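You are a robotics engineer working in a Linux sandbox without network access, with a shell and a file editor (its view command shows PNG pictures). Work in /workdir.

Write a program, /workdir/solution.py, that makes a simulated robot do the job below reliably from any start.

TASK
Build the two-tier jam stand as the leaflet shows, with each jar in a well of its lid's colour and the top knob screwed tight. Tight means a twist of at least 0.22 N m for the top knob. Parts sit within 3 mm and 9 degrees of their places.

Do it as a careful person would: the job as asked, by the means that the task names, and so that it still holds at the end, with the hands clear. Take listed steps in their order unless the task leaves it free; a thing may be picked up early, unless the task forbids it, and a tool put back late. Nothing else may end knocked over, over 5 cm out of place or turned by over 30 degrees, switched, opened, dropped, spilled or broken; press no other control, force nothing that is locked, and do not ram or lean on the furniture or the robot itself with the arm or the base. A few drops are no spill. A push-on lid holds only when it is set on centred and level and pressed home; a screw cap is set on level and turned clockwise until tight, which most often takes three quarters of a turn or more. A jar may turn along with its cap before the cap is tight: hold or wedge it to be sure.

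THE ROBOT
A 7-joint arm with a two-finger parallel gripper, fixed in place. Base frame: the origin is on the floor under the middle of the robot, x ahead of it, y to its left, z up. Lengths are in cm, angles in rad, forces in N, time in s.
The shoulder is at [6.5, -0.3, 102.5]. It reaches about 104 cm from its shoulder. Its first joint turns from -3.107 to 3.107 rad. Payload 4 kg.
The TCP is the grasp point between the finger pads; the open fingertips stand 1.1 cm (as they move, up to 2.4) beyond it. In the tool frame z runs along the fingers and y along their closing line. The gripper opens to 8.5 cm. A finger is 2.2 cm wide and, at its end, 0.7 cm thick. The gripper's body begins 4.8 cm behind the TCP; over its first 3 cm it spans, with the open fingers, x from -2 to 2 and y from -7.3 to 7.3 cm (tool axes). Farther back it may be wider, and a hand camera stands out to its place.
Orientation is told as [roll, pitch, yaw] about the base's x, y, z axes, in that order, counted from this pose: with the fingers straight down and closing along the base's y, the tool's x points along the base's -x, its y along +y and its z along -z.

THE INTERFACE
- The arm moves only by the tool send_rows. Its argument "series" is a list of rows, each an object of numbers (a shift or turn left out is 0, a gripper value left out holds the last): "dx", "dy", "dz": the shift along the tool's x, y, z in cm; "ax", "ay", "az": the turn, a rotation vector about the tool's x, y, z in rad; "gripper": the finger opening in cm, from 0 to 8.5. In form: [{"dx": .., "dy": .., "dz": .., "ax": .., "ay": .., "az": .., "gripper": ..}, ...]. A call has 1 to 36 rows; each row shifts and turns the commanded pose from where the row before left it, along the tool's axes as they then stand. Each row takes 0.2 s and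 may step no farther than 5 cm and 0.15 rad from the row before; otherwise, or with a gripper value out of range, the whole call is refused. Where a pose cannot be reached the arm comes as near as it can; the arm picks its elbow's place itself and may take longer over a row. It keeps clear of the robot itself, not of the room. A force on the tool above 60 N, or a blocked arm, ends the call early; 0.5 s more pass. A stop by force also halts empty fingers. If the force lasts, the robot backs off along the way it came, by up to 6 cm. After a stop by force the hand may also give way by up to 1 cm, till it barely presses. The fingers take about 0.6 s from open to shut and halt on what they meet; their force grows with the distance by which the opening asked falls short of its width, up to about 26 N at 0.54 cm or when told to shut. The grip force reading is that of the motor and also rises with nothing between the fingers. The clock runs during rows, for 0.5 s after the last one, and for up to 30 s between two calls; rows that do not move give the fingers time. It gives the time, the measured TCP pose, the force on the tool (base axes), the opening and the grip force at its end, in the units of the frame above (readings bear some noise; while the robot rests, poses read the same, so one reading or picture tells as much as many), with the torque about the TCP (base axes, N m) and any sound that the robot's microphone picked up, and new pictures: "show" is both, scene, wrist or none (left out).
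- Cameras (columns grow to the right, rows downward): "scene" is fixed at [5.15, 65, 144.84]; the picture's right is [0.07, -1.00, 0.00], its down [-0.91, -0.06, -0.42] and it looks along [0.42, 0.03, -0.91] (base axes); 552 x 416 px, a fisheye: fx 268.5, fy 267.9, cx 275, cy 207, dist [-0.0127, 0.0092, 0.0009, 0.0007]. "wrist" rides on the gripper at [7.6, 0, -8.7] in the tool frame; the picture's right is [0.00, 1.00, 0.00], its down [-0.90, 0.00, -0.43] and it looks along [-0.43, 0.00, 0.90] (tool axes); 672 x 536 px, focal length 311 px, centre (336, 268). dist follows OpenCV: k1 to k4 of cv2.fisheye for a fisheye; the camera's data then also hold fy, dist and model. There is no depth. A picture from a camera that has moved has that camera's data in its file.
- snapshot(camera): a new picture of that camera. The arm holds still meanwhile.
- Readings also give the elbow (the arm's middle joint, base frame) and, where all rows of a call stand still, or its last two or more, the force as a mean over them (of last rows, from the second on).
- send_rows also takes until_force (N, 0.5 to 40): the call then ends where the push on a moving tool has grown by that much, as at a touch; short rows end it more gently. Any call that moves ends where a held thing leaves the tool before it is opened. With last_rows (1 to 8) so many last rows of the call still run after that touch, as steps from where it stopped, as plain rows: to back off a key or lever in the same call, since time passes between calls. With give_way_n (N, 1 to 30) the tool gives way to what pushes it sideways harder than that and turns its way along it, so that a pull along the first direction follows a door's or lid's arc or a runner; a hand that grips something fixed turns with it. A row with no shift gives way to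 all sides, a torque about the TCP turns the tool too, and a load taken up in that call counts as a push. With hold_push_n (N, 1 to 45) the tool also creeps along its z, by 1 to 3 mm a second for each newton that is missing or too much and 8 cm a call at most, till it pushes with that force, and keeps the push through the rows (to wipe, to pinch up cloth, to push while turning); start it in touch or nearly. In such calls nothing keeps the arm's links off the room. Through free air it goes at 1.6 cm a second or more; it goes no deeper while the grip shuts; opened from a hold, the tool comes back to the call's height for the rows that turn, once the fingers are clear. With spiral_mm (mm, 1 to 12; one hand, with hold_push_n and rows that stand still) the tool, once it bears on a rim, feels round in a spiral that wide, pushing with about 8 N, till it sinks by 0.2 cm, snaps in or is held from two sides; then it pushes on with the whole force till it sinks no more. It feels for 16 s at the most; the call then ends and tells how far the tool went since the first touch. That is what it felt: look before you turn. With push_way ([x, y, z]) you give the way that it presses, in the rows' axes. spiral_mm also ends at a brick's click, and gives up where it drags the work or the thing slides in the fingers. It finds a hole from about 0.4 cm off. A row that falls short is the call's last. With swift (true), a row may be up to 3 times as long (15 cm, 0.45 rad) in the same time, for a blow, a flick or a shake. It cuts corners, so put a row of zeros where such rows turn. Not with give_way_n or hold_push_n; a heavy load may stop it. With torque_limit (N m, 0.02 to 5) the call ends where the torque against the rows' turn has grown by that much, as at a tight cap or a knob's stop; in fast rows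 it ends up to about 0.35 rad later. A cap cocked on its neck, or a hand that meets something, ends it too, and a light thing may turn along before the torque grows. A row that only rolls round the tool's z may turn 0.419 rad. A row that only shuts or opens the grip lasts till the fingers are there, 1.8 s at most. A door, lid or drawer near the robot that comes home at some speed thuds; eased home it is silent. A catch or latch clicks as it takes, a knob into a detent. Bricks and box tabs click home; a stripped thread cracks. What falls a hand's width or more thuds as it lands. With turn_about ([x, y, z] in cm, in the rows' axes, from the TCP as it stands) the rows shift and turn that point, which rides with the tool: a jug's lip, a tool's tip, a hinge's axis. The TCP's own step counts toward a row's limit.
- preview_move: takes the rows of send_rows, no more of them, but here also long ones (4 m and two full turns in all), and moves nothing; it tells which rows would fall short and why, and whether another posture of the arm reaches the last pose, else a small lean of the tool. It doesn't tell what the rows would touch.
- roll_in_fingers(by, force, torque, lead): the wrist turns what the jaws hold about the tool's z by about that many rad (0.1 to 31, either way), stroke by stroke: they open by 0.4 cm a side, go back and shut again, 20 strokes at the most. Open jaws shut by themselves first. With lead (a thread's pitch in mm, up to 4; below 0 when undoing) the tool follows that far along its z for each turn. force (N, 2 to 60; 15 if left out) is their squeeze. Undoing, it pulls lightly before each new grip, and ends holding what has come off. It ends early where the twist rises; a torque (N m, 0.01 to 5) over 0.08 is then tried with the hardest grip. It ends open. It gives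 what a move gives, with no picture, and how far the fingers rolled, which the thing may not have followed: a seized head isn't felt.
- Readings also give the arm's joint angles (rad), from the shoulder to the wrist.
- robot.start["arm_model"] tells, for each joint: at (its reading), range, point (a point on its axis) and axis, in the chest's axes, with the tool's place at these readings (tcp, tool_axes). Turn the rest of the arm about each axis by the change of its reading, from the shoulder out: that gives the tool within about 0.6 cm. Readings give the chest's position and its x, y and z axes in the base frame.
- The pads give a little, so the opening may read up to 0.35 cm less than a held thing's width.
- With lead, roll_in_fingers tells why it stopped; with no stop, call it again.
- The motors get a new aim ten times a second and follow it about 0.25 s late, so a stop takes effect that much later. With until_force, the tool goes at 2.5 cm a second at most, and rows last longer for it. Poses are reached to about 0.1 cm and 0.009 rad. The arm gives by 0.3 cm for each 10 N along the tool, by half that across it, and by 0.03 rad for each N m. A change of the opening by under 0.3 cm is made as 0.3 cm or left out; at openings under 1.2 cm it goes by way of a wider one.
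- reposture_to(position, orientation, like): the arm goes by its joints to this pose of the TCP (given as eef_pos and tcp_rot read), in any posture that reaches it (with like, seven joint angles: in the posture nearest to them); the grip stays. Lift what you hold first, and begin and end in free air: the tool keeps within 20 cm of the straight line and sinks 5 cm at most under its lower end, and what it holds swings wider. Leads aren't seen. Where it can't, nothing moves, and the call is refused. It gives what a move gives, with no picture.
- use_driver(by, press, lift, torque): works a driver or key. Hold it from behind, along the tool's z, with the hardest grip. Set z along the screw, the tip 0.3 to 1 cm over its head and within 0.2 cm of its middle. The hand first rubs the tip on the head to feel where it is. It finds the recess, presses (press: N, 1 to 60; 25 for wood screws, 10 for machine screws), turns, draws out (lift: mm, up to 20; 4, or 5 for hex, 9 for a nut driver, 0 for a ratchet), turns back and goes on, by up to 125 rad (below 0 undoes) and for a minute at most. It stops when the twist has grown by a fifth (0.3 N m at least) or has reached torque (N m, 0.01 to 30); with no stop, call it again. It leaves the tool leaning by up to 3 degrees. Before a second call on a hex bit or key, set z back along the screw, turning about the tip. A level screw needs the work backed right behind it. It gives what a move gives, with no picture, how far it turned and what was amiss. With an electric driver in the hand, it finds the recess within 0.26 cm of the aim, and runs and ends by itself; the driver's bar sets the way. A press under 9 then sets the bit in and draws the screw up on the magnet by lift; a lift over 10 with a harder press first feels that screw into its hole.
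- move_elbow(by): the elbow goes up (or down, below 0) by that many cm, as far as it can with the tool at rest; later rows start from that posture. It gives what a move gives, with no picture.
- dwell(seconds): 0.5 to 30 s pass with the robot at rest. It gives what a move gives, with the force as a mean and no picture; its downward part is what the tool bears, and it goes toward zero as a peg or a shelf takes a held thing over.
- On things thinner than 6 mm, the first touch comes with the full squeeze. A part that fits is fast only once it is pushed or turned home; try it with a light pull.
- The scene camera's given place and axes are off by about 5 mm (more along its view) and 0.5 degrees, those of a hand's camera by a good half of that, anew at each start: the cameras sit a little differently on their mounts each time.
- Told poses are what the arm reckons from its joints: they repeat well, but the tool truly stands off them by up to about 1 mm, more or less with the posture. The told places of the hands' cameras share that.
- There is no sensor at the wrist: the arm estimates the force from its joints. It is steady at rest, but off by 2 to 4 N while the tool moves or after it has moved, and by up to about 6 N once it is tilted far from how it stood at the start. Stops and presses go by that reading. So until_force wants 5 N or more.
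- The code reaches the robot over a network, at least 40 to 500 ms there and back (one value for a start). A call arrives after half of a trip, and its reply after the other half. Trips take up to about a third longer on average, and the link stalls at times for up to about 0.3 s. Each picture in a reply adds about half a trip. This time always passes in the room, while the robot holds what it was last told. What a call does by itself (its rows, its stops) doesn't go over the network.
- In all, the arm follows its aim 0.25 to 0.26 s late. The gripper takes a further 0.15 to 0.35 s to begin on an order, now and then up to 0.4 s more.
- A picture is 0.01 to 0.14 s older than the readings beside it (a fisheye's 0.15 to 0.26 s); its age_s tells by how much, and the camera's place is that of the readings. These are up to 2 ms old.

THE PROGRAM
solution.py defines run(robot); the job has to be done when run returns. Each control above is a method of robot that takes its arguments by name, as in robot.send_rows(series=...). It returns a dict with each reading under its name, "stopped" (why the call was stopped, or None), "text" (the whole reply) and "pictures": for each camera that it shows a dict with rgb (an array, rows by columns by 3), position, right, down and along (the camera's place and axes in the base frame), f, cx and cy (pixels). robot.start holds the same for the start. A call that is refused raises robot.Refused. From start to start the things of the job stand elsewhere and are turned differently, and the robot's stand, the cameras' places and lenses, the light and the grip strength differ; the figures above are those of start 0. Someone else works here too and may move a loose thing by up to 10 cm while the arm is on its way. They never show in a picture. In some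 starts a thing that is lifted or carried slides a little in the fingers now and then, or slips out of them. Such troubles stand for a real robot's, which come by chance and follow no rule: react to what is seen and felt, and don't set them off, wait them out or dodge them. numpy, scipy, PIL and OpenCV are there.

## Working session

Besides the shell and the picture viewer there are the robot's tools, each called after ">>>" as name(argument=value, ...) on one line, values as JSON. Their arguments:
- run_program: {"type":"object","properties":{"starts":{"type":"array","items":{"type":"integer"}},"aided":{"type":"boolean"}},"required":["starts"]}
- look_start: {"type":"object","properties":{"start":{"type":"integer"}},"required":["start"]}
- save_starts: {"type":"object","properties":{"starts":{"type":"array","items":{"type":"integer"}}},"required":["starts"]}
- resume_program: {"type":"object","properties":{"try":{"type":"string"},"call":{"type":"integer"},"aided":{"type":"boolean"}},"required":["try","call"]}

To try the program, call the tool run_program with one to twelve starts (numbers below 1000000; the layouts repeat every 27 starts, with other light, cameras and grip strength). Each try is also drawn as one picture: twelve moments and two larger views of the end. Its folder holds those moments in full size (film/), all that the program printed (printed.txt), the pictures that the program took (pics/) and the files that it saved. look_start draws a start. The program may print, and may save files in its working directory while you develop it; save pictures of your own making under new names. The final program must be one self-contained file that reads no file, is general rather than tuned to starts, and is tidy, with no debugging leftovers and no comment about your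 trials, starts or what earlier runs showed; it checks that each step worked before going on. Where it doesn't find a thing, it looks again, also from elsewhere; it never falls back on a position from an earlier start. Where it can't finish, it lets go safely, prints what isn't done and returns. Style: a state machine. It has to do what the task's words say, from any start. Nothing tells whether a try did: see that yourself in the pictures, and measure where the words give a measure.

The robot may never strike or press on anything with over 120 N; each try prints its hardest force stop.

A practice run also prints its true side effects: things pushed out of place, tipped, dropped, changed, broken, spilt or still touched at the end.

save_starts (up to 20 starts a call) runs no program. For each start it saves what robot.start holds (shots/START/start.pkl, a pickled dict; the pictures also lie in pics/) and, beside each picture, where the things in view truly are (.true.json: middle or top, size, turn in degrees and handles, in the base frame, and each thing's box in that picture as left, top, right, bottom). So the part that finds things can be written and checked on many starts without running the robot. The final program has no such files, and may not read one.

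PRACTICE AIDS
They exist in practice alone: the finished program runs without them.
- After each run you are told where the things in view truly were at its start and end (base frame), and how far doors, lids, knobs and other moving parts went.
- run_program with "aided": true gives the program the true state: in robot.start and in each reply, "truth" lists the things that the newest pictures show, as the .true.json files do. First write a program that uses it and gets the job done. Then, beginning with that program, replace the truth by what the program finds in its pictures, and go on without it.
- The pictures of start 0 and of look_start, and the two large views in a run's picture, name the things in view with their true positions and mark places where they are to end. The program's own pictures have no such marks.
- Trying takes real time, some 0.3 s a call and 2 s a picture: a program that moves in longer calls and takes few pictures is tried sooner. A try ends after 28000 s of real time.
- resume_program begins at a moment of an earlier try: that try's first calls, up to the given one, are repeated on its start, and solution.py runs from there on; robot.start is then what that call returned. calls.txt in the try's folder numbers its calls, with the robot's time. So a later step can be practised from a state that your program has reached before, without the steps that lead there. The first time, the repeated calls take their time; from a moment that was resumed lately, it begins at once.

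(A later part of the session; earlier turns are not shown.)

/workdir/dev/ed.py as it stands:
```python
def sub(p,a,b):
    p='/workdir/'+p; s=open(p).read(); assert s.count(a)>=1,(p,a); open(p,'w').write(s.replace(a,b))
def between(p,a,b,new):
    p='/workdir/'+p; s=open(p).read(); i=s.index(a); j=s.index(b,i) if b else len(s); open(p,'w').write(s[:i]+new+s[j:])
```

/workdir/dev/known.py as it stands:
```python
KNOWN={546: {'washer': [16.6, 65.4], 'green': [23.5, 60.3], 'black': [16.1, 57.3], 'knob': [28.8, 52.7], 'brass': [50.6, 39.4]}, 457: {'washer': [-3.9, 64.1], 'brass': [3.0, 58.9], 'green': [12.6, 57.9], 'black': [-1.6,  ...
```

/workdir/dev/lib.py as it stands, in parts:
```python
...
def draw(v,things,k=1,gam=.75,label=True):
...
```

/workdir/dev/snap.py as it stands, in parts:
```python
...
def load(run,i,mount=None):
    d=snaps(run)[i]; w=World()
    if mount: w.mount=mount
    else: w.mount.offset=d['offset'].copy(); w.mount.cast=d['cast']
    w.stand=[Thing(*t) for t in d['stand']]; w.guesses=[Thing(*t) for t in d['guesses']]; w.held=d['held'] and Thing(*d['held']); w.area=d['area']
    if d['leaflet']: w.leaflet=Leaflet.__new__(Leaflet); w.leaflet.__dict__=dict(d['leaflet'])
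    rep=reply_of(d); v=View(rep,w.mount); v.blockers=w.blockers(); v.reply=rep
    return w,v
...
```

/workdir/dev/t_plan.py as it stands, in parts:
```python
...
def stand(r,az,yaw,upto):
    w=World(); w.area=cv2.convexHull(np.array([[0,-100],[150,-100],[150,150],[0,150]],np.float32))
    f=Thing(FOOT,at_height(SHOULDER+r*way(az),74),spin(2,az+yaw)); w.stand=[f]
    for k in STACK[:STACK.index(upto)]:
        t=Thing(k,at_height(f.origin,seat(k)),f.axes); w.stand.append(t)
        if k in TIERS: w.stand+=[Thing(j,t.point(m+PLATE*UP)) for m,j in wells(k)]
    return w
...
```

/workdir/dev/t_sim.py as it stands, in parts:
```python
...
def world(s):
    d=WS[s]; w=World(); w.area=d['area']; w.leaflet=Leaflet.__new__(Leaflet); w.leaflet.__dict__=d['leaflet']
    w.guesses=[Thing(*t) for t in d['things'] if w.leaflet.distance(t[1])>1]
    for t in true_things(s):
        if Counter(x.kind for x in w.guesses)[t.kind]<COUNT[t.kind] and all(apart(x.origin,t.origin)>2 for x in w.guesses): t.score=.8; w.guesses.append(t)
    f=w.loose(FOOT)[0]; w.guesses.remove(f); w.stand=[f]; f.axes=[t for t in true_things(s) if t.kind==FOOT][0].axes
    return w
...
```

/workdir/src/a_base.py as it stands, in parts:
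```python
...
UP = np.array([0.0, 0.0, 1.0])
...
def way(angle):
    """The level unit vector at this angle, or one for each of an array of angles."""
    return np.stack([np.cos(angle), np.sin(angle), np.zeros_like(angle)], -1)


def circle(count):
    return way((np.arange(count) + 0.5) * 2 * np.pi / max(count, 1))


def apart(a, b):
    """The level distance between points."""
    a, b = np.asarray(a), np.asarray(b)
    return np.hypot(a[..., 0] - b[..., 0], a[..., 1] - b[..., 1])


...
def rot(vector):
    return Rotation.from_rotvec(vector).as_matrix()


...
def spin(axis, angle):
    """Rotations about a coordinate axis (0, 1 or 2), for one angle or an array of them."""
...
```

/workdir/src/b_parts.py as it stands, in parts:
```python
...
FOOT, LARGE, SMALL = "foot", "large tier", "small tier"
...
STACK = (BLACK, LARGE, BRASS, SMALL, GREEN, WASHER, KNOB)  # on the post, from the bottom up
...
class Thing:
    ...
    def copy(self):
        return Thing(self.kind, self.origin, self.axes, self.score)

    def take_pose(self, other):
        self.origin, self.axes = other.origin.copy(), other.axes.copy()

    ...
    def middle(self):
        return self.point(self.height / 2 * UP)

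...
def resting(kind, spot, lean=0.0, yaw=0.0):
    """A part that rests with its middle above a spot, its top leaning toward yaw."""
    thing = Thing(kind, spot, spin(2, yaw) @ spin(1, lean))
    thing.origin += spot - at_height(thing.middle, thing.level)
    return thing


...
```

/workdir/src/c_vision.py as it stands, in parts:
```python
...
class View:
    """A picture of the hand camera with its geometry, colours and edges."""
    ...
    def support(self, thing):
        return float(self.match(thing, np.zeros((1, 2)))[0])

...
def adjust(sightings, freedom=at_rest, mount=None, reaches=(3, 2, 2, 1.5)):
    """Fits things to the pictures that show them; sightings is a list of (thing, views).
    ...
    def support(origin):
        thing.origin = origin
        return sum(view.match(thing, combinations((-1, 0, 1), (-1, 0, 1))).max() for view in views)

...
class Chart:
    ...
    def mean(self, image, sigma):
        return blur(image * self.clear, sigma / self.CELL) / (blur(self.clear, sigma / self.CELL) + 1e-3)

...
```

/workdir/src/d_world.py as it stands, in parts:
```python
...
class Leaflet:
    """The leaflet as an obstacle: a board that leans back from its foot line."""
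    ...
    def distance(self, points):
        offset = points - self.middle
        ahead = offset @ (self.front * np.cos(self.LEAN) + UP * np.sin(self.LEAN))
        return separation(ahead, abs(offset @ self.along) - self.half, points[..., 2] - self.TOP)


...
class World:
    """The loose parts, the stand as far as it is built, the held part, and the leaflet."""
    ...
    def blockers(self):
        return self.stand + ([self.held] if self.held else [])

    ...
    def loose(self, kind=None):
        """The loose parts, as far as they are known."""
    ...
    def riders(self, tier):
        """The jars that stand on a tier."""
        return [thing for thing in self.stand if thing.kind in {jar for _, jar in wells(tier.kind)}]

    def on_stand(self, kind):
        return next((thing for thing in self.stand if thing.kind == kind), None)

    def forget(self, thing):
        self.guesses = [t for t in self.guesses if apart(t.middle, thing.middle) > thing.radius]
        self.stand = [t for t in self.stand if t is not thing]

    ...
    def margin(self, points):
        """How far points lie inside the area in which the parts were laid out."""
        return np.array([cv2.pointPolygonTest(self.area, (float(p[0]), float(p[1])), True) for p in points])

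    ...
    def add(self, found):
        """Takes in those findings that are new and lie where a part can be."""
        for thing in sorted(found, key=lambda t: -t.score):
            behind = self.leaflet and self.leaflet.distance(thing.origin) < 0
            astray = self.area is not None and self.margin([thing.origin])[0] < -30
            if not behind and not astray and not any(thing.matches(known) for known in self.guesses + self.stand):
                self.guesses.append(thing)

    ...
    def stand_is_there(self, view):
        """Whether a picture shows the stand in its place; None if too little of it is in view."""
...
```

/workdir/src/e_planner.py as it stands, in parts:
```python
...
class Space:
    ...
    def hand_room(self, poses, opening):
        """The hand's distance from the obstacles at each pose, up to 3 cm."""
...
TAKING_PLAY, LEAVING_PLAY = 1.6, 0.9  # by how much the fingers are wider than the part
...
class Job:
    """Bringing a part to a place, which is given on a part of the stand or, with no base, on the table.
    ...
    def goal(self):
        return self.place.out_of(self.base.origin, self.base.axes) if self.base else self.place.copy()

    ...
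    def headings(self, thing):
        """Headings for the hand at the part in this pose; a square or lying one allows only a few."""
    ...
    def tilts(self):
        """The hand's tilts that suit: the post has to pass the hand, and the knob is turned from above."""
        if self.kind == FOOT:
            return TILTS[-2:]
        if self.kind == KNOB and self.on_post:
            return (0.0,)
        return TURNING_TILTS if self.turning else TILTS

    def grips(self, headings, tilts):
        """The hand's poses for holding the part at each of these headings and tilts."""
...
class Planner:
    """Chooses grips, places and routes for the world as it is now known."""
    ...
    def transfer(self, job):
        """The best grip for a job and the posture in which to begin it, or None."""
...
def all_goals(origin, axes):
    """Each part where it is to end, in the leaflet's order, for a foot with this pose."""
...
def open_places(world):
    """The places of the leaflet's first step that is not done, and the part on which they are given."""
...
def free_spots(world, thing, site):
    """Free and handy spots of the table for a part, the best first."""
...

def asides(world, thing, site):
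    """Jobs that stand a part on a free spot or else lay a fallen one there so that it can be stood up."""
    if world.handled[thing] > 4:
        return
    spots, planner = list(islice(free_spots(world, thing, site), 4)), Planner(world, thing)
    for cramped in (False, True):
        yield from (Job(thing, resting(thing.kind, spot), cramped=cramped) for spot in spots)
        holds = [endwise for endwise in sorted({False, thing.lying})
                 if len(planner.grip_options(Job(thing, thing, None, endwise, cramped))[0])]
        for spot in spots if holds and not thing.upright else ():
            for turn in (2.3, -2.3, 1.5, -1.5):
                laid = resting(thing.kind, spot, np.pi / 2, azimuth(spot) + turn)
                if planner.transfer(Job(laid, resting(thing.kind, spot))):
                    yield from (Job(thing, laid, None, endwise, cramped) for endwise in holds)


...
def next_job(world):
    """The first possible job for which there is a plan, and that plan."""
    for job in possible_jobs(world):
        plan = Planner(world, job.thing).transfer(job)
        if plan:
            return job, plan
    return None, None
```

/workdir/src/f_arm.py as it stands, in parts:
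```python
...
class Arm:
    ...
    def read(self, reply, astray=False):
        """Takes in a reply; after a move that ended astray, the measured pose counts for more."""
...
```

View /workdir/pics/m146.png

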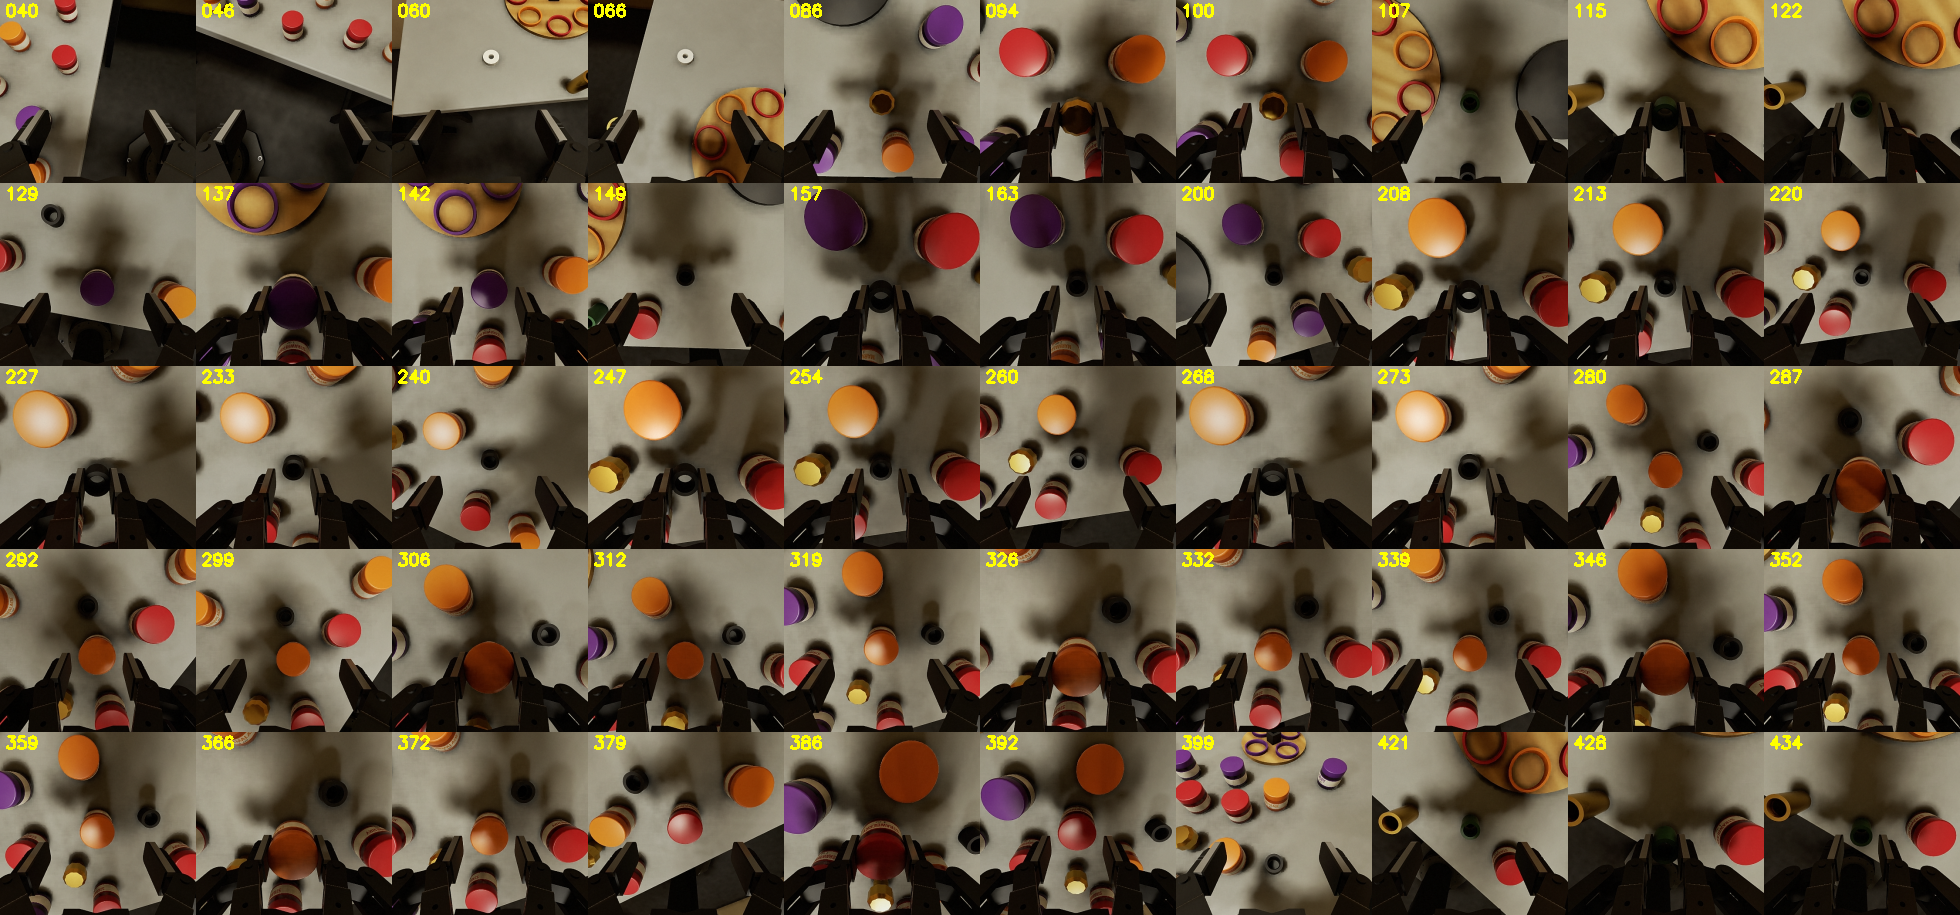

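```bash
cd /workdir && sed -n 280,316p src/e_planner.py; echo ------; cat dev/t_sim.py; echo ------; cat dev/lib.py | head -60; nproc; cat build.sh
```

```text
    def stopover(self, place):
        """The pose near a place at which the carrying ends, and from which load and goal are looked at."""
        above = raised(place, self.rise())
        if not self.on_post:
            return raised(above, SLIDE if self.base else 0.0)
        turns = np.array([0, -0.5, 0.5, -1.0, 1.0])
        options = above - np.pad(way(place[3] + turns), ((0, 0), (0, 2))) * (1.45 * self.thing.radius + 2.4)
        return options[np.argmax(np.minimum(slack(options), 3) - abs(turns))]

    def leeway(self):
        """How far above its goal the part may come to a stop and still have arrived."""
        if self.kind == FOOT:  # its weight makes it sink in the fingers
            return 4.0
        if not self.base or self.kind == KNOB:
            return 1.25
        return 0.6 if self.on_post else 0.25

    def retreat(self):
        """How far the hand goes straight up after letting go."""
        return max(self.rise(), self.thing.height - GRIP[self.kind][1] + 1.5)

    def headings(self, thing):
        """Headings for the hand at the part in this pose; a square or lying one allows only a few."""
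        if thing.radius > 5 and (thing is self.thing or self.on_post):
            headings = thing.yaw + np.arange(4) * np.pi / 2
        elif np.sin(thing.lean) > 0.2:
            askew = np.linspace(-0.32, 0.32, 5) if self.cramped and thing is self.thing else [0]
            headings = bearing((0, 0), thing.axes[:, 2]) + combinations((0, np.pi), askew).sum(1)
            headings += self.endwise * np.pi / 2
        else:
            headings = azimuth(thing.origin) + np.linspace(-2.1, 2.1, 17)
        turns = wrap(headings - azimuth(thing.origin))
        return azimuth(thing.origin) + turns[abs(turns) < (2.6 if thing.lying else 2.2)]

    def tilts(self):
        """The hand's tilts that suit: the post has to pass the hand, and the knob is turned from above."""
------
exec(open('/workdir/dev/data.py').read())
WS=pickle.load(open('/workdir/dev/worlds.pkl','rb'))
def world(s):
    d=WS[s]; w=World(); w.area=d['area']; w.leaflet=Leaflet.__new__(Leaflet); w.leaflet.__dict__=d['leaflet']
    w.guesses=[Thing(*t) for t in d['things'] if w.leaflet.distance(t[1])>1]
    for t in true_things(s):
        if Counter(x.kind for x in w.guesses)[t.kind]<COUNT[t.kind] and all(apart(x.origin,t.origin)>2 for x in w.guesses): t.score=.8; w.guesses.append(t)
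    f=w.loose(FOOT)[0]; w.guesses.remove(f); w.stand=[f]; f.axes=[t for t in true_things(s) if t.kind==FOOT][0].axes
    return w
for s in (map(int,sys.argv[1:]) if sys.argv[1:] else WS):
    w=world(s); out=[]; T0=time.time()
    print(s,'foot r',round(float(radius(w.stand[0].origin))),'missing',dict(w.wanted()-Counter(t.kind for t in w.loose())))
    import os; rng=np.random.default_rng(s)
    for t in w.loose():
        if t.radius<5 and t.kind!=WASHER and rng.random()<float(os.environ.get('FALL',0)): t.take_pose(resting(t.kind,t.origin,np.pi if t.kind not in SLEEVES and rng.random()<.25 else np.pi/2,rng.random()*6.28))
    for n in range(50):
        if not open_places(w)[0]: break
        t0=time.time(); job,plan=next_job(w)
        if not job: out.append('STUCK '+open_places(w)[0][0].kind+str([(round(float(radius(t.origin))),round(float(apart(t.origin,w.stand[0].origin)))) for t in w.loose(open_places(w)[0][0].kind)])); break
        out.append(f"{'' if job.base else '*'}{job.kind[:3]}{'' if job.thing.upright else '[%.0f>%.0f%s]'%(job.thing.lean/1.57,job.place.lean/1.57,'e'*job.endwise)}(r{radius(job.thing.origin):.0f} h{plan.grip[3]-azimuth(plan.grip):.1f} t{plan.grip[4]:.2f} {time.time()-t0:.0f}s)")
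        g=job.goal()
        if not job.base and g.radius>5: g.axes=job.thing.axes
        job.thing.take_pose(g); w.handled[job.thing]+=1
        if job.base: w.guesses.remove(job.thing); w.stand.append(job.thing)
    print('  ',' '.join(o for o in out if o[0] in '*S' or 'FALL' not in os.environ),round(time.time()-T0),flush=True)
------
import pickle,json,glob,time,sys
for f in sorted(glob.glob('/workdir/src/[a-z]_*.py')): exec(compile(open(f).read(),f,'exec'))
def truth(s): return json.load(open(f'/workdir/shots/{s%27}/pics/000_scene.true.json'))['things']
TN={'jam stand foot':FOOT,'large tier':LARGE,'small tier':SMALL,'strawberry jam jar':RED,'marmalade jar':ORANGE,'grape jelly jar':PURPLE,'short black sleeve':BLACK,'long brass sleeve':BRASS,'green sleeve':GREEN,'thick washer':WASHER,'top knob':KNOB}
def draw(v,things,k=1,gam=.75,label=True):
    im=cv2.resize(((v.rgb/255)**gam*255).astype(np.uint8)[:,:,::-1],None,fx=k,fy=k,interpolation=cv2.INTER_CUBIC)
    for t in things:
        _,uv,n,w,_=v.trace(t)
        for (x,y),ok,ww in zip(uv,sample(v.clear,uv),w): 
            if abs(x)<2000 and abs(y)<2000 and ww>0 and ok>.99: cv2.circle(im,(int(round((x+.5)*k-.5)),int(round((y+.5)*k-.5))),0 if k<2 else 1,(0,255,0),-1)
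        if label:
            x,y=v.project(t.middle)*k
            if abs(x)<5000 and abs(y)<5000: cv2.putText(im,f'{t.kind[:3]}{t.score:.2f}',(int(x)+12,int(y)),0,.4,(255,255,0),1)
    return im
def learn_cast(V,m): m.learn_cast(V)
SURV=[(int(f.split('start')[1].split('/')[0]),f) for f in sorted(glob.glob('/workdir/runs/009*/shots.pkl')+glob.glob('/workdir/runs/013*/shots.pkl'))]
2
#!/bin/sh
cd /workdir; cat src/[a-z]_*.py > solution.py; for f in "$@"; do cat dev/$f.py >> solution.py; done; python -c "import solution" && wc -l solution.py
```

```bash
cd /workdir && sed -n 150,248p src/b_parts.py; grep -n "^def \|^class \|    def " src/c_vision.py
```

```text
        self.axes = np.eye(3) if axes is None else np.array(axes, float)
        self.radius, self.height = SIZE[kind]
        self.poise = 0.0  # the evidence that a jar's ends are not swapped

    def copy(self):
        return Thing(self.kind, self.origin, self.axes, self.score)

    def take_pose(self, other):
        self.origin, self.axes = other.origin.copy(), other.axes.copy()

    def point(self, local):
        return self.origin + np.asarray(local, float) @ self.axes.T

    def out_of(self, origin, axes):
        """This thing, taken from a frame with this origin and these axes into the base frame."""
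        return Thing(self.kind, origin + axes @ self.origin, axes @ self.axes, self.score)

    def into(self, origin, axes):
        return self.out_of(-axes.T @ origin, axes.T)

    @property
    def middle(self):
        return self.point(self.height / 2 * UP)

    @property
    def yaw(self):
        return float(np.arctan2(self.axes[1, 0], self.axes[0, 0]))

    @property
    def lean(self):
        return float(np.arccos(np.clip(self.axes[2, 2], -1, 1)))

    @property
    def upright(self):
        return bool(self.lean < 0.6)

    @property
    def lying(self):
        return bool(abs(self.lean - np.pi / 2) < np.pi / 2 - 0.6)

    @property
    def level(self):
        """The height of what the thing rests on."""
        return self.middle[2] - (self.radius if self.lying else self.height / 2)

    @property
    def aloft(self):
        """Whether the thing rests on another part."""
        return bool(self.level > TABLE + 0.4)

    def matches(self, other):
        """Whether two findings tell of the same part in the same pose."""
        parallel = self.axes[:, 2] @ other.axes[:, 2]
        parallel = parallel if self.kind == KNOB else abs(parallel)
        return self.kind == other.kind and np.linalg.norm(self.middle - other.middle) < 1.5 and parallel > 0.95

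    def edges(self, eye):
        """Points, tangents and weights of the edges that are seen from eye."""
        found = outline(self.kind, (eye - self.origin) @ self.axes, self.upright)
        return self.point(found[:, :3]), found[:, 3:6] @ self.axes.T, found[:, 6]

    def solids(self):
        """Upright cylinders (x, y, radius, bottom, top) that enclose the thing."""
        if self.lying:
            overhang = max(self.height / 2 - 0.6 * self.radius, 0)
            middles = self.middle + np.outer((-overhang, 0, overhang), self.axes[:, 2])
            return np.array([[x, y, 1.05 * self.radius, z - self.radius, z + self.radius] for x, y, z in middles])
        if self.kind == FOOT:
            shape = [(self.radius, FOOT_RIM), (4.0, 1.8), (POST * 2 ** 0.5, self.height)]
        elif self.kind in TIERS:
            shape = [(self.radius, RING), (HUB * 2 ** 0.5, self.height)]
        else:
            shape = [(self.radius, self.height)]
        x, y, z = self.middle - self.height / 2 * UP
        sway = np.sin(self.lean) * (self.lean > 0.1)
        return np.array([[x, y, r, z - sway * r, z + top + sway * r] for r, top in shape])


def resting(kind, spot, lean=0.0, yaw=0.0):
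    """A part that rests with its middle above a spot, its top leaning toward yaw."""
    thing = Thing(kind, spot, spin(2, yaw) @ spin(1, lean))
    thing.origin += spot - at_height(thing.middle, thing.level)
    return thing


def solids_of(things):
    return np.vstack([np.zeros((0, 5))] + [thing.solids() for thing in things])


def carry_along(things, before, after):
    """Moves things as if they were fixed to a part that went from one pose to another."""
    for thing in things:
        thing.take_pose(thing.into(before.origin, before.axes).out_of(after.origin, after.axes))


def shift_along(things, before, after):
    """Shifts things by as much as a part went from one pose to another."""
    for thing in things:
        thing.origin = thing.origin + after.origin - before.origin
5:def sample(image, uv):
14:def blur(image, sigma):
18:class Mount:
21:    def __init__(self):
25:    def learn_cast(self, views):
34:class View:
37:    def __init__(self, reply, mount):
54:    def update(self):
71:    def grey_pixels(self, image):
75:    def project(self, points):
79:    def on_level(self, uv, z):
85:    def scale(self, point):
89:    def unblocked(self, points, own=None):
94:    def shows(self, points, own=None):
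97:    def colours(self, points, own=None):
101:    def coverage(self, thing):
106:    def trace(self, thing):
114:    def match(self, thing, shifts, most=1000):
128:    def support(self, thing):
131:    def slide(self, thing, reach):
142:    def across(self, places, normals):
147:    def measure(self, thing, reach):
169:def at_rest(thing):
175:def propped(_):
180:def in_fingers(view, slid):
186:def on_post(_):
191:def adjust(sightings, freedom=at_rest, mount=None, reaches=(3, 2, 2, 1.5)):
227:def shift_to_match(views, thing, offsets):
229:    def support(origin):
236:def turn_to_post(views, foot):
253:def tints(colour):
258:    def near(middle, width):
270:def ring_colours(view, thing, radii, heights, count=16):
275:def surroundings(view, thing):
284:def right_way_up(view, jar):
295:def turn_to_label(view, thing):
304:def likeness(view, thing):
347:def paint(view, tier, turns):
357:def turn_to_paint(view, thing):
364:def locate(view, thing, reach):
372:class Chart:
376:    def __init__(self, view, z):
387:    def mean(self, image, sigma):
390:    def blobs(self, image, r, floor, most, where=True):
397:    def seeds(self, wanted, base):
414:def standing_at(view, kind, uv, level):
427:def propped_at(view, kind, uv):
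443:def fallen_at(view, kind, uv, level):
458:def rated(view, things):
466:def detect(view, wanted, finder=standing_at, base=None):
473:def best_apart(things):
```

```bash
cd /workdir && cat dev/data.py | head -20; cat > dev/t_mc.py <<'E'
"""Planner-only Monte Carlo: t_mc.py SRC seed0 seed1 layouts..."""
import os,sys
os.environ['OMP_NUM_THREADS']=os.environ['OPENBLAS_NUM_THREADS']='1'
SRC=sys.argv[1]; S0,S1=int(sys.argv[2]),int(sys.argv[3]); LAY=list(map(int,sys.argv[4:])) or range(27)
exec(open('/workdir/dev/t_sim.py').read().split('for s in (map')[0])
for f in sorted(glob.glob(f'/workdir/{SRC}/[a-z]_*.py')): exec(compile(open(f).read(),f,'exec'))
UPTO=os.environ.get('UPTO')
for seed in range(S0,S1):
  for s in LAY:
    w=world(s); out=[]; T0=time.time(); rng=np.random.default_rng(1000*seed+s)
    w.guesses=w.loose()
    for t in w.loose()+w.stand: t.origin[:2]+=rng.normal(0,.15,2)
    mv=''
    if seed%2:
        t=(w.loose()+w.stand*4)[rng.integers(len(w.loose())+4)]
        for _ in range(200):
            p=t.origin+rng.uniform(3,10)*way(rng.uniform(0,6.3))
            if all(apart(p,o.origin)>t.radius+o.radius+1.5 for o in w.loose()+w.stand if o is not t) and w.margin([p])[0]>t.radius-3 and w.leaflet.distance(p)>t.radius+1: t.origin=p; mv=t.kind[:3]; break
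    k=0
    for n in range(70):
        if not open_places(w)[0] or (UPTO and w.on_stand(LARGE)): break
        t0=time.time(); job,plan=next_job(w)
        if not job: out.append('STUCK '+open_places(w)[0][0].kind); break
        if not job.base: k+=1
        if not job.base or job.kind in STACK: out.append(f"{'' if job.base else '*'}{job.kind[:3]}")
        g=job.goal()
        if not job.base and g.radius>5: g.axes=job.thing.axes
        if not job.base: g.origin[:2]+=rng.normal(0,.05,2)
        job.thing.take_pose(g); w.handled[job.thing]+=1
        if job.base: w.guesses.remove(job.thing); w.stand.append(job.thing)
    print(seed,s,mv or '-',k,round(time.time()-T0),' '.join(out),flush=True)
E
time UPTO=1 python dev/t_mc.py src_v23 0 6 11
```

```text
exec(open('/workdir/dev/lib.py').read()); exec(open('/workdir/dev/known.py').read())
def known(s):
    st=pickle.load(open(f'/workdir/shots/{s}/start.pkl','rb')); e=st['eef_pos']; k=min(KNOWN,key=lambda k:abs(k-e[0]*10-e[1]))
    return KNOWN[k] if abs(k-e[0]*10-e[1])<2 else None
NK=dict(washer=WASHER,knob=KNOB,black=BLACK,green=GREEN,brass=BRASS)
def true_things(s):
    T=[Thing(TN[t['name']],[*t['centre'][:2],74],spin(2,np.radians(t['yaw']))) for t in truth(s)]
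    K=known(s) or {}
    T+=[Thing(NK[n],[*xy,74]) for n,xy in K.items() if n!='black' or not any(t.kind==BLACK for t in T)]
    return T
def closeups(s):
    m=Mount(); V=[View(x,m) for x in pickle.load(open(f'/workdir/runs/010_start{s}/shots.pkl','rb'))]; learn_cast(V,m)
    T=true_things(s)
    if s==7:
        V=V[4:]; f=[t for t in T if t.kind==FOOT][0]; f.origin[:2]=50,55.8; f.axes=spin(2,np.radians(-115))
    if s==0: T=[t for t in T if t.kind!=KNOB]
    return m,V,TTraceback (most recent call last):
  File "/workdir/dev/t_mc.py", line 10, in <module>
    w=world(s); out=[]; T0=time.time(); rng=np.random.default_rng(1000*seed+s)
  File "<string>", line 4, in world
KeyError: 11

real	0m0.338s
user	0m0.243s
sys	0m0.044s
```

```bash
cd /workdir && sed -n 1,72p src/c_vision.py; sed -n 100,235p src/c_vision.py; sed -n 410,480p src/c_vision.py; grep -l "wrist.json" dev/*.py
```

```text
# ---------------------------------------------------------------- pictures and outlines

def sample(image, uv):
    """Values of an image at an array of pixel places."""
    flat = np.asarray(uv, np.float32).reshape(-1, 2)
    size = len(flat)
    grid = np.resize(flat, (size // 1000 + 1, 1000, 2))
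    values = cv2.remap(image, grid, None, cv2.INTER_LINEAR, borderMode=cv2.BORDER_REPLICATE)
    return values.reshape((-1,) + image.shape[2:])[:size].reshape(np.shape(uv)[:-1] + image.shape[2:])


def blur(image, sigma):
    return cv2.GaussianBlur(image, (0, 0), sigma)


class Mount:
    """What is learnt about the hand camera: its offset from the told pose, and its colour cast."""

    def __init__(self):
        self.offset = np.zeros(6)
        self.cast = np.array([1.04, 1.0, 0.9], np.float32)

    def learn_cast(self, views):
        grey = np.vstack([view.grey_pixels(view.rgb / self.cast) for view in views])
        if len(grey) > 1000:
            cast = np.median(grey, 0) * self.cast
            self.cast = cast / cast.mean()
        for view in views:
            view.update()


class View:
    """A picture of the hand camera with its geometry, colours and edges."""

    def __init__(self, reply, mount):
        picture = reply["pictures"]["wrist"]
        self.mount = mount
        self.blockers = []
        self.tcp, self.tool = tool_pose(reply)
        self.opening = float(reply["grip_width"])
        self.told_eye = np.array(picture["position"], float)
        self.told_axes = np.array([picture["right"], picture["down"], picture["along"]], float)
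        self.focal, self.centre = picture["f"], np.array([picture["cx"], picture["cy"]], float)
        self.rgb = blur(np.asarray(picture["rgb"], np.float32), 0.8)
        gain = 1 / (blur(self.rgb.mean(2), 4) + 20)[..., None]
        self.gx = cv2.Sobel(self.rgb, cv2.CV_32F, 1, 0, scale=1 / 8) * gain
        self.gy = cv2.Sobel(self.rgb, cv2.CV_32F, 0, 1, scale=1 / 8) * gain
        xx, yy, xy = (self.gx ** 2).sum(2), (self.gy ** 2).sum(2), (self.gx * self.gy).sum(2)
        self.grain = np.dstack([xx - yy, 2 * xy]) / (xx + yy + 0.1 ** 2)[..., None]
        self.update()

    def update(self):
        """Takes over the mount's calibration."""
        self.eye = self.told_eye + self.mount.offset[:3] @ self.told_axes
        self.axes = rot(self.mount.offset[3:]).T @ self.told_axes
        hidden = np.zeros(self.rgb.shape[:2], np.uint8)
        for corners in hand_hulls(self.opening):
            uv = self.project(self.tcp + corners @ self.tool.T)
            cv2.fillConvexPoly(hidden, cv2.convexHull(np.round(uv).astype(np.int32)), 1)
        hidden[[0, -1]] = hidden[:, [0, -1]] = 1
        margin = 9 if self.mount.offset.any() else 25
        self.clear = (1 - cv2.dilate(hidden, np.ones((margin, margin), np.uint8))).astype(np.float32)
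        balanced = self.rgb / self.mount.cast
        grey = self.grey_pixels(balanced)
        self.colour = balanced / (float(np.median(grey.mean(1))) if len(grey) > 300 else 140.0)
        pixels = self.colour[::4, ::4][self.clear[::4, ::4] > 0]
        self.wood = np.median(np.vstack([pixels[(tints(pixels)["wood"] > 0.9) & (pixels[:, 0] > 0.8)], np.ones(3)]), 0)

    def grey_pixels(self, image):
        pixels = image[::4, ::4][self.clear[::4, ::4] > 0]

    def coverage(self, thing):
        """The share of a thing's outline that is in view."""
        points, _, weights = thing.edges(self.eye)
        return float(weights @ self.shows(points, thing) / weights.sum())

    def trace(self, thing):
        """A thing's edges in this picture: points, pixels, pixel normals, weights, and their full sum."""
        points, tangents, weights = thing.edges(self.eye)
        uv = self.project(points)
        step = self.project(points + 0.01 * tangents) - uv
        normals = step[:, ::-1] * [1, -1] / np.maximum(np.linalg.norm(step, axis=1, keepdims=True), 1e-9)
        return points, uv, normals, weights * self.unblocked(points, thing), weights.sum()

    def match(self, thing, shifts, most=1000):
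        """How well edges run along a thing's outline (-1 to 1), for each shift of it in pixels."""
        _, uv, normals, weights, whole = self.trace(thing)
        stride = np.count_nonzero(weights) // most + 1
        keep = np.flatnonzero(weights)[::stride]
        if not len(keep):
            return np.zeros(len(shifts))
        uv, (nx, ny), weights = uv[keep], normals[keep].T, weights[keep] * stride
        places = uv + shifts[:, None]
        seen = sample(self.clear, places) * weights
        agreement = (sample(self.grain, places) * np.stack([nx ** 2 - ny ** 2, 2 * nx * ny], 1)).sum(-1)
        least = 0.15 if thing in self.blockers else 0.5
        return (agreement * seen).sum(1) / np.maximum(seen.sum(1), least * whole)

    def support(self, thing):
        return float(self.match(thing, np.zeros((1, 2)))[0])

    def slide(self, thing, reach):
        """Shifts a thing on its level, by up to reach, to where its outline matches best."""
        anchor = thing.middle if thing.lean > 0.3 else thing.point(UP * min(thing.height, 3.0))
        span = min(reach * self.scale(anchor), 100)
        steps = np.linspace(-span, span, 2 * int(span / 1.4) + 3)
        shifts = combinations(steps, steps)
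        scores = self.match(thing, shifts, 130)
        best = int(np.argmax(scores))
        thing.origin = thing.origin + self.on_level(self.project(anchor) + shifts[best], anchor[2]) - anchor
        return float(scores[best])

    def across(self, places, normals):
        """The strength of the picture's edges at these places, across these normals."""
        change = sample(self.gx, places) * normals[..., :1] + sample(self.gy, places) * normals[..., 1:]
        return np.linalg.norm(change, axis=-1)

    def measure(self, thing, reach):
        """Finds the picture's edges near a thing's outline.

        Gives the outline's points, their gaps to the edges in pixels, the gaps' gradients
        with respect to a shift of the points, and weights.
        """
        points, uv, normals, weights, _ = self.trace(thing)
        steps = np.arange(-reach - 0.5, reach + 0.6, 0.5)
        strength = self.across(uv[:, None] + steps[:, None] * normals[:, None], normals[:, None])
        left, mid, right = strength[:, :-2], strength[:, 1:-1], strength[:, 2:]
        peaks = (mid >= left) * (mid > right) * np.sqrt(mid) * np.exp(-0.5 * (steps[1:-1] / reach) ** 2)
        pick = np.arange(len(uv)), peaks.argmax(1)
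        left, mid, right = left[pick], mid[pick], right[pick]
        gaps = steps[1:-1][pick[1]] + 0.25 * (right - left) / np.maximum(2 * mid - left - right, 1e-6)
        weights = weights * (peaks[pick] > 0) * ramp(mid, 0.03, 0.14) * (sample(self.clear, uv) > 0.99)
        depth = np.maximum((points - self.eye) @ self.axes[2], 0.5)
        inward = -(normals * (uv - self.centre)).sum(1) / self.focal
        gradients = np.column_stack([normals, inward]) @ self.axes * (self.focal / depth)[:, None]
        keep = weights > 0
        return points[keep], gaps[keep], gradients[keep], weights[keep]


def at_rest(thing):
    """The ways in which a thing at rest may be off: rows of (shift, turn), each one standard deviation."""
    turns = thing.kind in TIERS or thing.lean > 0.3
    return np.diag([2.0, 2.0, 0, 0, 0, 0.3 * turns])


def propped(_):
    """The ways in which a thing may be off that rests on other parts."""
    return np.diag([1.0, 1.0, 0.5, 0.2, 0.2, 0.2])


def in_fingers(view, slid):
    """The ways in which a held thing may be off, if it has slid between the pads or not."""
    shift, turn = (0.4, 0.04) if slid else (0.06, 0.01)
    return lambda _: np.diag([shift, 0.05, shift, 0.003, turn, 0.005]) @ np.kron(np.eye(2), view.tool.T)


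def on_post(_):
    """The ways in which a tier may be off, given its play on the post."""
    return np.diag([0.1, 0.1, 0.03, 0.015, 0.015, 0.03])


def adjust(sightings, freedom=at_rest, mount=None, reaches=(3, 2, 2, 1.5)):
    """Fits things to the pictures that show them; sightings is a list of (thing, views).

    With a mount, the camera's offset is fitted along with them.
    """
    views = {view for _, seen in sightings for view in seen}
    ways = [freedom(thing) for thing, _ in sightings]
    mount_ways = np.diag([0.4] * 3 + [0.008] * 3)
    total = np.zeros(6 * len(sightings) + 6)
    if mount:
        total[-6:] = mount.offset / np.diag(mount_ways)
    for reach in reaches:
        normal, right = np.eye(len(total)), -total
        for i, (thing, seen) in enumerate(sightings):
            slots = np.r_[6 * i:6 * i + 6, -6:0]
            for view in seen:
                points, gaps, gradients, weights = view.measure(thing, reach)
                own = np.hstack([gradients, np.cross(points - thing.middle, gradients)]) @ ways[i].T
                camera = -np.hstack([gradients @ view.told_axes.T,
                                     np.cross(points - view.eye, gradients) @ view.axes.T]) @ mount_ways
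                rows = np.hstack([own, camera * bool(mount)])
                weights = weights / (1 + (gaps / (0.4 * reach)) ** 2) * min(1.0, 60 / max(weights.sum(), 1))
                normal[np.ix_(slots, slots)] += rows.T @ (rows * weights[:, None])
                right[slots] += rows.T @ (gaps * weights)
        change = np.linalg.solve(normal, right)
        total = total + change
        for i, (thing, _) in enumerate(sightings):
            step, middle = change[6 * i:6 * i + 6] @ ways[i], thing.middle
            thing.axes = rot(step[3:]) @ thing.axes
            thing.origin = middle + step[:3] - thing.axes[:, 2] * thing.height / 2
        if mount:
            mount.offset = total[-6:] @ mount_ways
            for view in views:
                view.update()


def shift_to_match(views, thing, offsets):
    """Shifts a thing by that one of these offsets with which it best matches the pictures, and gives the support."""
    def support(origin):
        thing.origin = origin
        return sum(view.match(thing, combinations((-1, 0, 1), (-1, 0, 1))).max() for view in views)

    return float(support(max(thing.origin + offsets, key=support)))


        return [(point, kind) for kinds, *search in searches if any(kind in wanted for kind in kinds)
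                for point in self.blobs(*search) for kind in kinds if kind in wanted]


def standing_at(view, kind, uv, level):
    """The standing part of this kind that a blob in a picture may be, as a list."""
    blob_height = FOOT_RIM if kind == FOOT else SIZE[kind][1] * (0.8 if kind in JARS + (WASHER,) else 0.6)
    thing = Thing(kind, at_height(view.on_level(uv, level + blob_height), level))
    for reach in (1.2, 0.6) if kind in TIERS else (2.0 if kind == FOOT else 1.2,):
        turn_to_paint(view, thing)
        match = view.slide(thing, reach)
    if match < 0.25 or likeness(view, thing) < 0.1:
        return []
    adjust([(thing, [view])], reaches=(3, 2, 1.5))
    return [thing]


def propped_at(view, kind, uv):
    """The tiers, propped up on other parts, whose hub a blob in a picture may be."""
    (r, height), things = SIZE[kind], []
    rests = [(lean * axis, r * np.sin(lean)) for lean in (0.1, 0.2, 0.3, 0.42) for axis in circle(int(6 + 25 * lean))]
    for turn, rise in rests + [(np.zeros(3), SIZE[RED][1])]:
        hub, axes = view.on_level(uv, TABLE + rise + 0.8 * height), rot(turn)
        things.append(Thing(kind, hub - 0.8 * height * axes[:, 2], axes))
        turn_to_paint(view, things[-1])
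    things = [thing for thing in things if likeness(view, thing) > 0.1]
    things = sorted(things, key=lambda thing: -view.slide(thing, 1.0))[:3]
    for thing in things:
        turn_to_paint(view, thing)
        adjust([(thing, [view])], propped, reaches=(8, 6, 4, 3, 2, 1.5))
    return [thing for thing in things if thing.aloft and view.coverage(thing) > 0.7]


def fallen_at(view, kind, uv, level):
    """The lying, upturned or propped parts of this kind that a blob in a picture may be."""
    if kind in TIERS:
        return propped_at(view, kind, uv)
    spot, two_ended = at_height(view.on_level(uv, level + SIZE[kind][0]), level), kind in JARS + (KNOB,)
    things = [resting(kind, spot, np.pi / 2, k * np.pi / 12) for k in range(24 if two_ended else 12)]
    if kind == FOOT or view.scale(spot) < 5 or max(likeness(view, thing) for thing in things[:12:4]) < 0.1:
        return []
    things += [resting(kind, spot, np.pi)] * (kind == KNOB)
    things = sorted(things, key=lambda thing: -view.slide(thing, 2.0))[:4]
    for thing in things:
        adjust([(thing, [view])], reaches=(5, 3, 2, 1.5))
    return [thing for thing in things if view.coverage(thing) > 0.85]


def rated(view, things):
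    """Those of these things that a picture shows, each with its score."""
    for thing in things:
        thing.score = view.support(thing) * likeness(view, thing)
        turn_to_label(view, thing)
    return best_apart([thing for thing in things if thing.score > (0.3 if thing.upright else 0.4)])


def detect(view, wanted, finder=standing_at, base=None):
    """The wanted kinds of parts in a picture, on the table or else on a wide part that is their base."""
    level = base.origin[2] + (PLATE + RING) / 2 if base else TABLE
    seeds = Chart(view, level + 2.5).seeds(wanted, base) if wanted else []
    return rated(view, [thing for point, kind in seeds for thing in finder(view, kind, view.project(point), level)])


def best_apart(things):
    """Of things that claim the same place, keeps the best rated; a small and a wide one may rest on each other."""
    kept = []
    for thing in sorted(things, key=lambda t: -t.score * t.radius ** 0.25):
        rivals = [k for k in kept if k.aloft == thing.aloft or (k.radius > 5) == (thing.radius > 5)]
        if all(apart(thing.middle, k.middle) > thing.radius + k.radius - 0.8 for k in rivals):
            kept.append(thing)
    return kept
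```

```bash
cd /workdir && md5sum solution.py && diff -rq src src_v23; pgrep -fa t_mc; (UPTO=1 timeout 560 python dev/t_mc.py src_v23 0 4 > /tmp/mc_a.txt 2>&1 &); UPTO=1 timeout 560 python dev/t_mc.py src_v23 4 8 > /tmp/mc_b.txt 2>&1; sleep 5; cat /tmp/mc_a.txt /tmp/mc_b.txt | wc -l; cat /tmp/mc_a.txt /tmp/mc_b.txt | awk '$4>=7 || /STUCK/ || /Error/'; cat /tmp/mc_a.txt /tmp/mc_b.txt | awk '{print $4}' | sort -n | uniq -c | tr '\n' ';'
```

```text
35b095d09f3dd62c03a2aff7cdcd0311  solution.py
168
5 11 ora 10 12 *top *gre *pur *foo *bla *bla *bla *bla *bla *pur bla lar
     11 0;     25 1;     67 2;     41 3;     19 4;      4 5;      1 10;
```

```bash
cd /workdir && diff -rq src src_v23; python - <<'E'
exec(open('/workdir/dev/ed.py').read())
if 'def leads_on' not in open('src/e_planner.py').read():
    sub('src/e_planner.py','''def asides(world, thing, site):''','''def leads_on(world, thing, spot):
    """Whether a part is due and could be brought to the stand from a spot."""
    (places, base), moved = open_places(world), resting(thing.kind, spot, 0.0, thing.yaw)
    return any(Planner(world, thing).transfer(Job(moved, place, base)) for place in places if place.kind == thing.kind)


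def asides(world, thing, site):''')
    sub('src/e_planner.py','''    spots, planner = list(islice(free_spots(world, thing, site), 4)), Planner(world, thing)
''','''    planner = Planner(world, thing)
    spots = sorted(free_spots(world, thing, site), key=lambda spot: not leads_on(world, thing, spot))[:4]
''')
E
diff src/e_planner.py src_v23/e_planner.py
(UPTO=1 timeout 540 python dev/t_mc.py src_v23 0 70 11 > /tmp/mc_a.txt 2>&1 &); UPTO=1 timeout 540 python dev/t_mc.py src 0 70 11 > /tmp/mc_b.txt 2>&1; sleep 5; for f in a b; do echo $f $(wc -l < /tmp/mc_$f.txt); awk '$4>=7 || /STUCK/ || /Error/ || /\*bla/' /tmp/mc_$f.txt | head -20; done
```

```text
550,555d549
< def leads_on(world, thing, spot):
<     """Whether a part is due and could be brought to the stand from a spot."""
<     (places, base), moved = open_places(world), resting(thing.kind, spot, 0.0, thing.yaw)
<     return any(Planner(world, thing).transfer(Job(moved, place, base)) for place in places if place.kind == thing.kind)
< 
< 
560,561c554
<     planner = Planner(world, thing)
<     spots = sorted(free_spots(world, thing, site), key=lambda spot: not leads_on(world, thing, spot))[:4]
---
>     spots, planner = list(islice(free_spots(world, thing, site), 4)), Planner(world, thing)
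a 70
5 11 ora 10 13 *top *gre *pur *foo *bla *bla *bla *bla *bla *pur bla lar
21 11 bla 5 4 *bla *top *gre *pur *foo bla lar
23 11 bla 10 13 *top *pur *ora *foo *bla *bla *bla *bla *bla *red bla lar
35 11 red 12 14 *top *gre *pur *foo *bla *bla *bla *bla *bla *pur *pur *red bla lar
38 11 - 10 11 *top *gre *pur *foo *bla *bla *bla *bla *bla *red bla lar
49 11 pur 6 6 *bla *top *gre *pur *foo *bla bla lar
51 11 gre 6 6 *bla *top *pur *gre *foo *bla bla lar
61 11 top 10 13 *gre *pur *top *foo *bla *bla *bla *bla *bla *pur bla lar
69 11 gre 14 18 *top *pur *foo *bla *bla *bla *bla *bla *ora *ora *ora *ora *ora *red bla lar
b 70
5 11 ora 5 11 *top *gre *pur *foo *bla bla lar
21 11 bla 5 8 *bla *top *gre *pur *foo bla lar
23 11 bla 5 11 *top *pur *ora *foo *bla bla lar
35 11 red 5 11 *top *gre *pur *foo *bla bla lar
38 11 - 5 13 *top *gre *pur *foo *bla bla lar
49 11 pur 6 23 *bla *top *gre *pur *foo *bla bla lar
51 11 gre 6 18 *bla *top *pur *gre *foo *bla bla lar
61 11 top 5 11 *gre *pur *top *foo *bla bla lar
69 11 gre 4 9 *top *pur *foo *bla bla lar
```

```bash
cd /workdir && cat > dev/t_lean.py <<'E'
exec(open('/workdir/dev/data.py').read()); exec(open('/workdir/dev/pic.py').read())
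D='/workdir/keep/035_start39'
if not os.path.exists('/tmp/w39.pkl'):
    w,V=surveyed(D); pickle.dump((w.mount.offset,w.mount.cast,w.area,w.leaflet.__dict__),open('/tmp/w39.pkl','wb'))
def world39():
    w=World(); w.leaflet=Leaflet.__new__(Leaflet); w.mount.offset,w.mount.cast,w.area,w.leaflet.__dict__=pickle.load(open('/tmp/w39.pkl','rb'))
    w.stand=all_goals(np.array([59.55,30.85,74]),spin(2,np.radians(15.5)))
    return w
def views(w,ids,width=5.0):
    V=[View(load_reply(f'{D}/pics/{i}_wrist.png',width),w.mount) for i in ids]
    for v in V: v.blockers=w.blockers(); w.stand_is_there(v)
    return V
if __name__=='__main__':
    w=world39(); V=views(w,(639,641,643))
    jar=min(w.riders(w.on_stand(SMALL)),key=lambda j:apart(j.origin,(55,30)))
    nominal=jar.copy(); res=[]; t0=time.time()
    for lean in (0.3,0.6):
        for toward in circle(10):
            jar.axes=rot(lean*np.cross(UP,toward)); pivot=nominal.origin+jar.radius*toward
            jar.origin=pivot-jar.axes@(jar.radius*toward)
            adjust([(jar,V)],propped,reaches=(6,4,3,2,1.5))
            res.append((np.mean([v.support(jar) for v in V]),jar.copy()))
    print(time.time()-t0)
    res.sort(key=lambda r:-r[0])
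    for s,j in res[:6]: print(round(s,2),j.middle.round(2),round(j.lean,2),j.axes[:,2].round(2))
    best=res[0][1]
    cv2.imwrite('pics/lean39.png',np.hstack([draw(v,[best],3,label=False)[330:1130,680:1340] for v in V if not setattr(v,'blockers',[t for t in v.blockers if t is not jar])]))
    jar.take_pose(best); jar.score=res[0][0]; w.forget(jar); w.add([jar])
    t0=time.time(); job,plan=next_job(w); print(job and (job.base,job.cramped,job.turning,job.place.origin,job.place.lean),plan,time.time()-t0)
    P=Planner(w,jar)
    for cr in (False,True):
        j=Job(jar,jar,cramped=cr); poses=j.grips(j.headings(jar),j.tilts()); print(cr,j.headings(jar).round(2))
        print(P.space.hand_room(poses,j.width+TAKING_PLAY).round(1).reshape(-1,len(j.tilts())))
E
python dev/t_lean.py
```

```text
0.5413734912872314
0.61 [55.57 30.58 89.49] 0.74 [0.35 0.58 0.74]
0.33 [55.31 30.2  89.32] 0.23 [0.14 0.18 0.97]
0.33 [55.07 30.82 89.71] 0.61 [-0.05  0.57  0.82]
0.29 [55.16 30.32 89.34] 0.28 [-0.1   0.26  0.96]
0.18 [55.52 29.8  89.02] 0.25 [ 0.24 -0.04  0.97]
0.17 [53.9  30.51 89.69] 0.66 [-0.27  0.55  0.79]
None None 10.870253324508667
False [1.03]
[[-1.3 -1.2 -0.8 -0.6 -0.6 -0.6 -0.6 -0.5 -0.4]]
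True [ 0.71  0.87  1.03  1.19  1.35 -1.95 -1.79]
[[-1.  -0.8 -0.3  0.2  0.2  0.2  0.3  0.3  0.4]
 [-1.2 -0.8 -0.4 -0.3 -0.2 -0.2 -0.2 -0.1 -0.1]
 [-1.3 -1.2 -0.8 -0.6 -0.6 -0.6 -0.6 -0.5 -0.4]
 [-1.3 -1.3 -1.4 -0.9 -1.  -1.  -1.  -1.  -1. ]
 [-1.5 -1.5 -1.3 -1.3 -1.  -1.1 -1.  -0.9 -0.8]
 [-1.4 -1.3 -1.3 -1.3 -1.3 -1.3 -1.3 -1.3 -1.3]
 [-1.3 -1.5 -1.5 -1.5 -1.5 -1.2 -1.2 -1.2 -1.2]]
```

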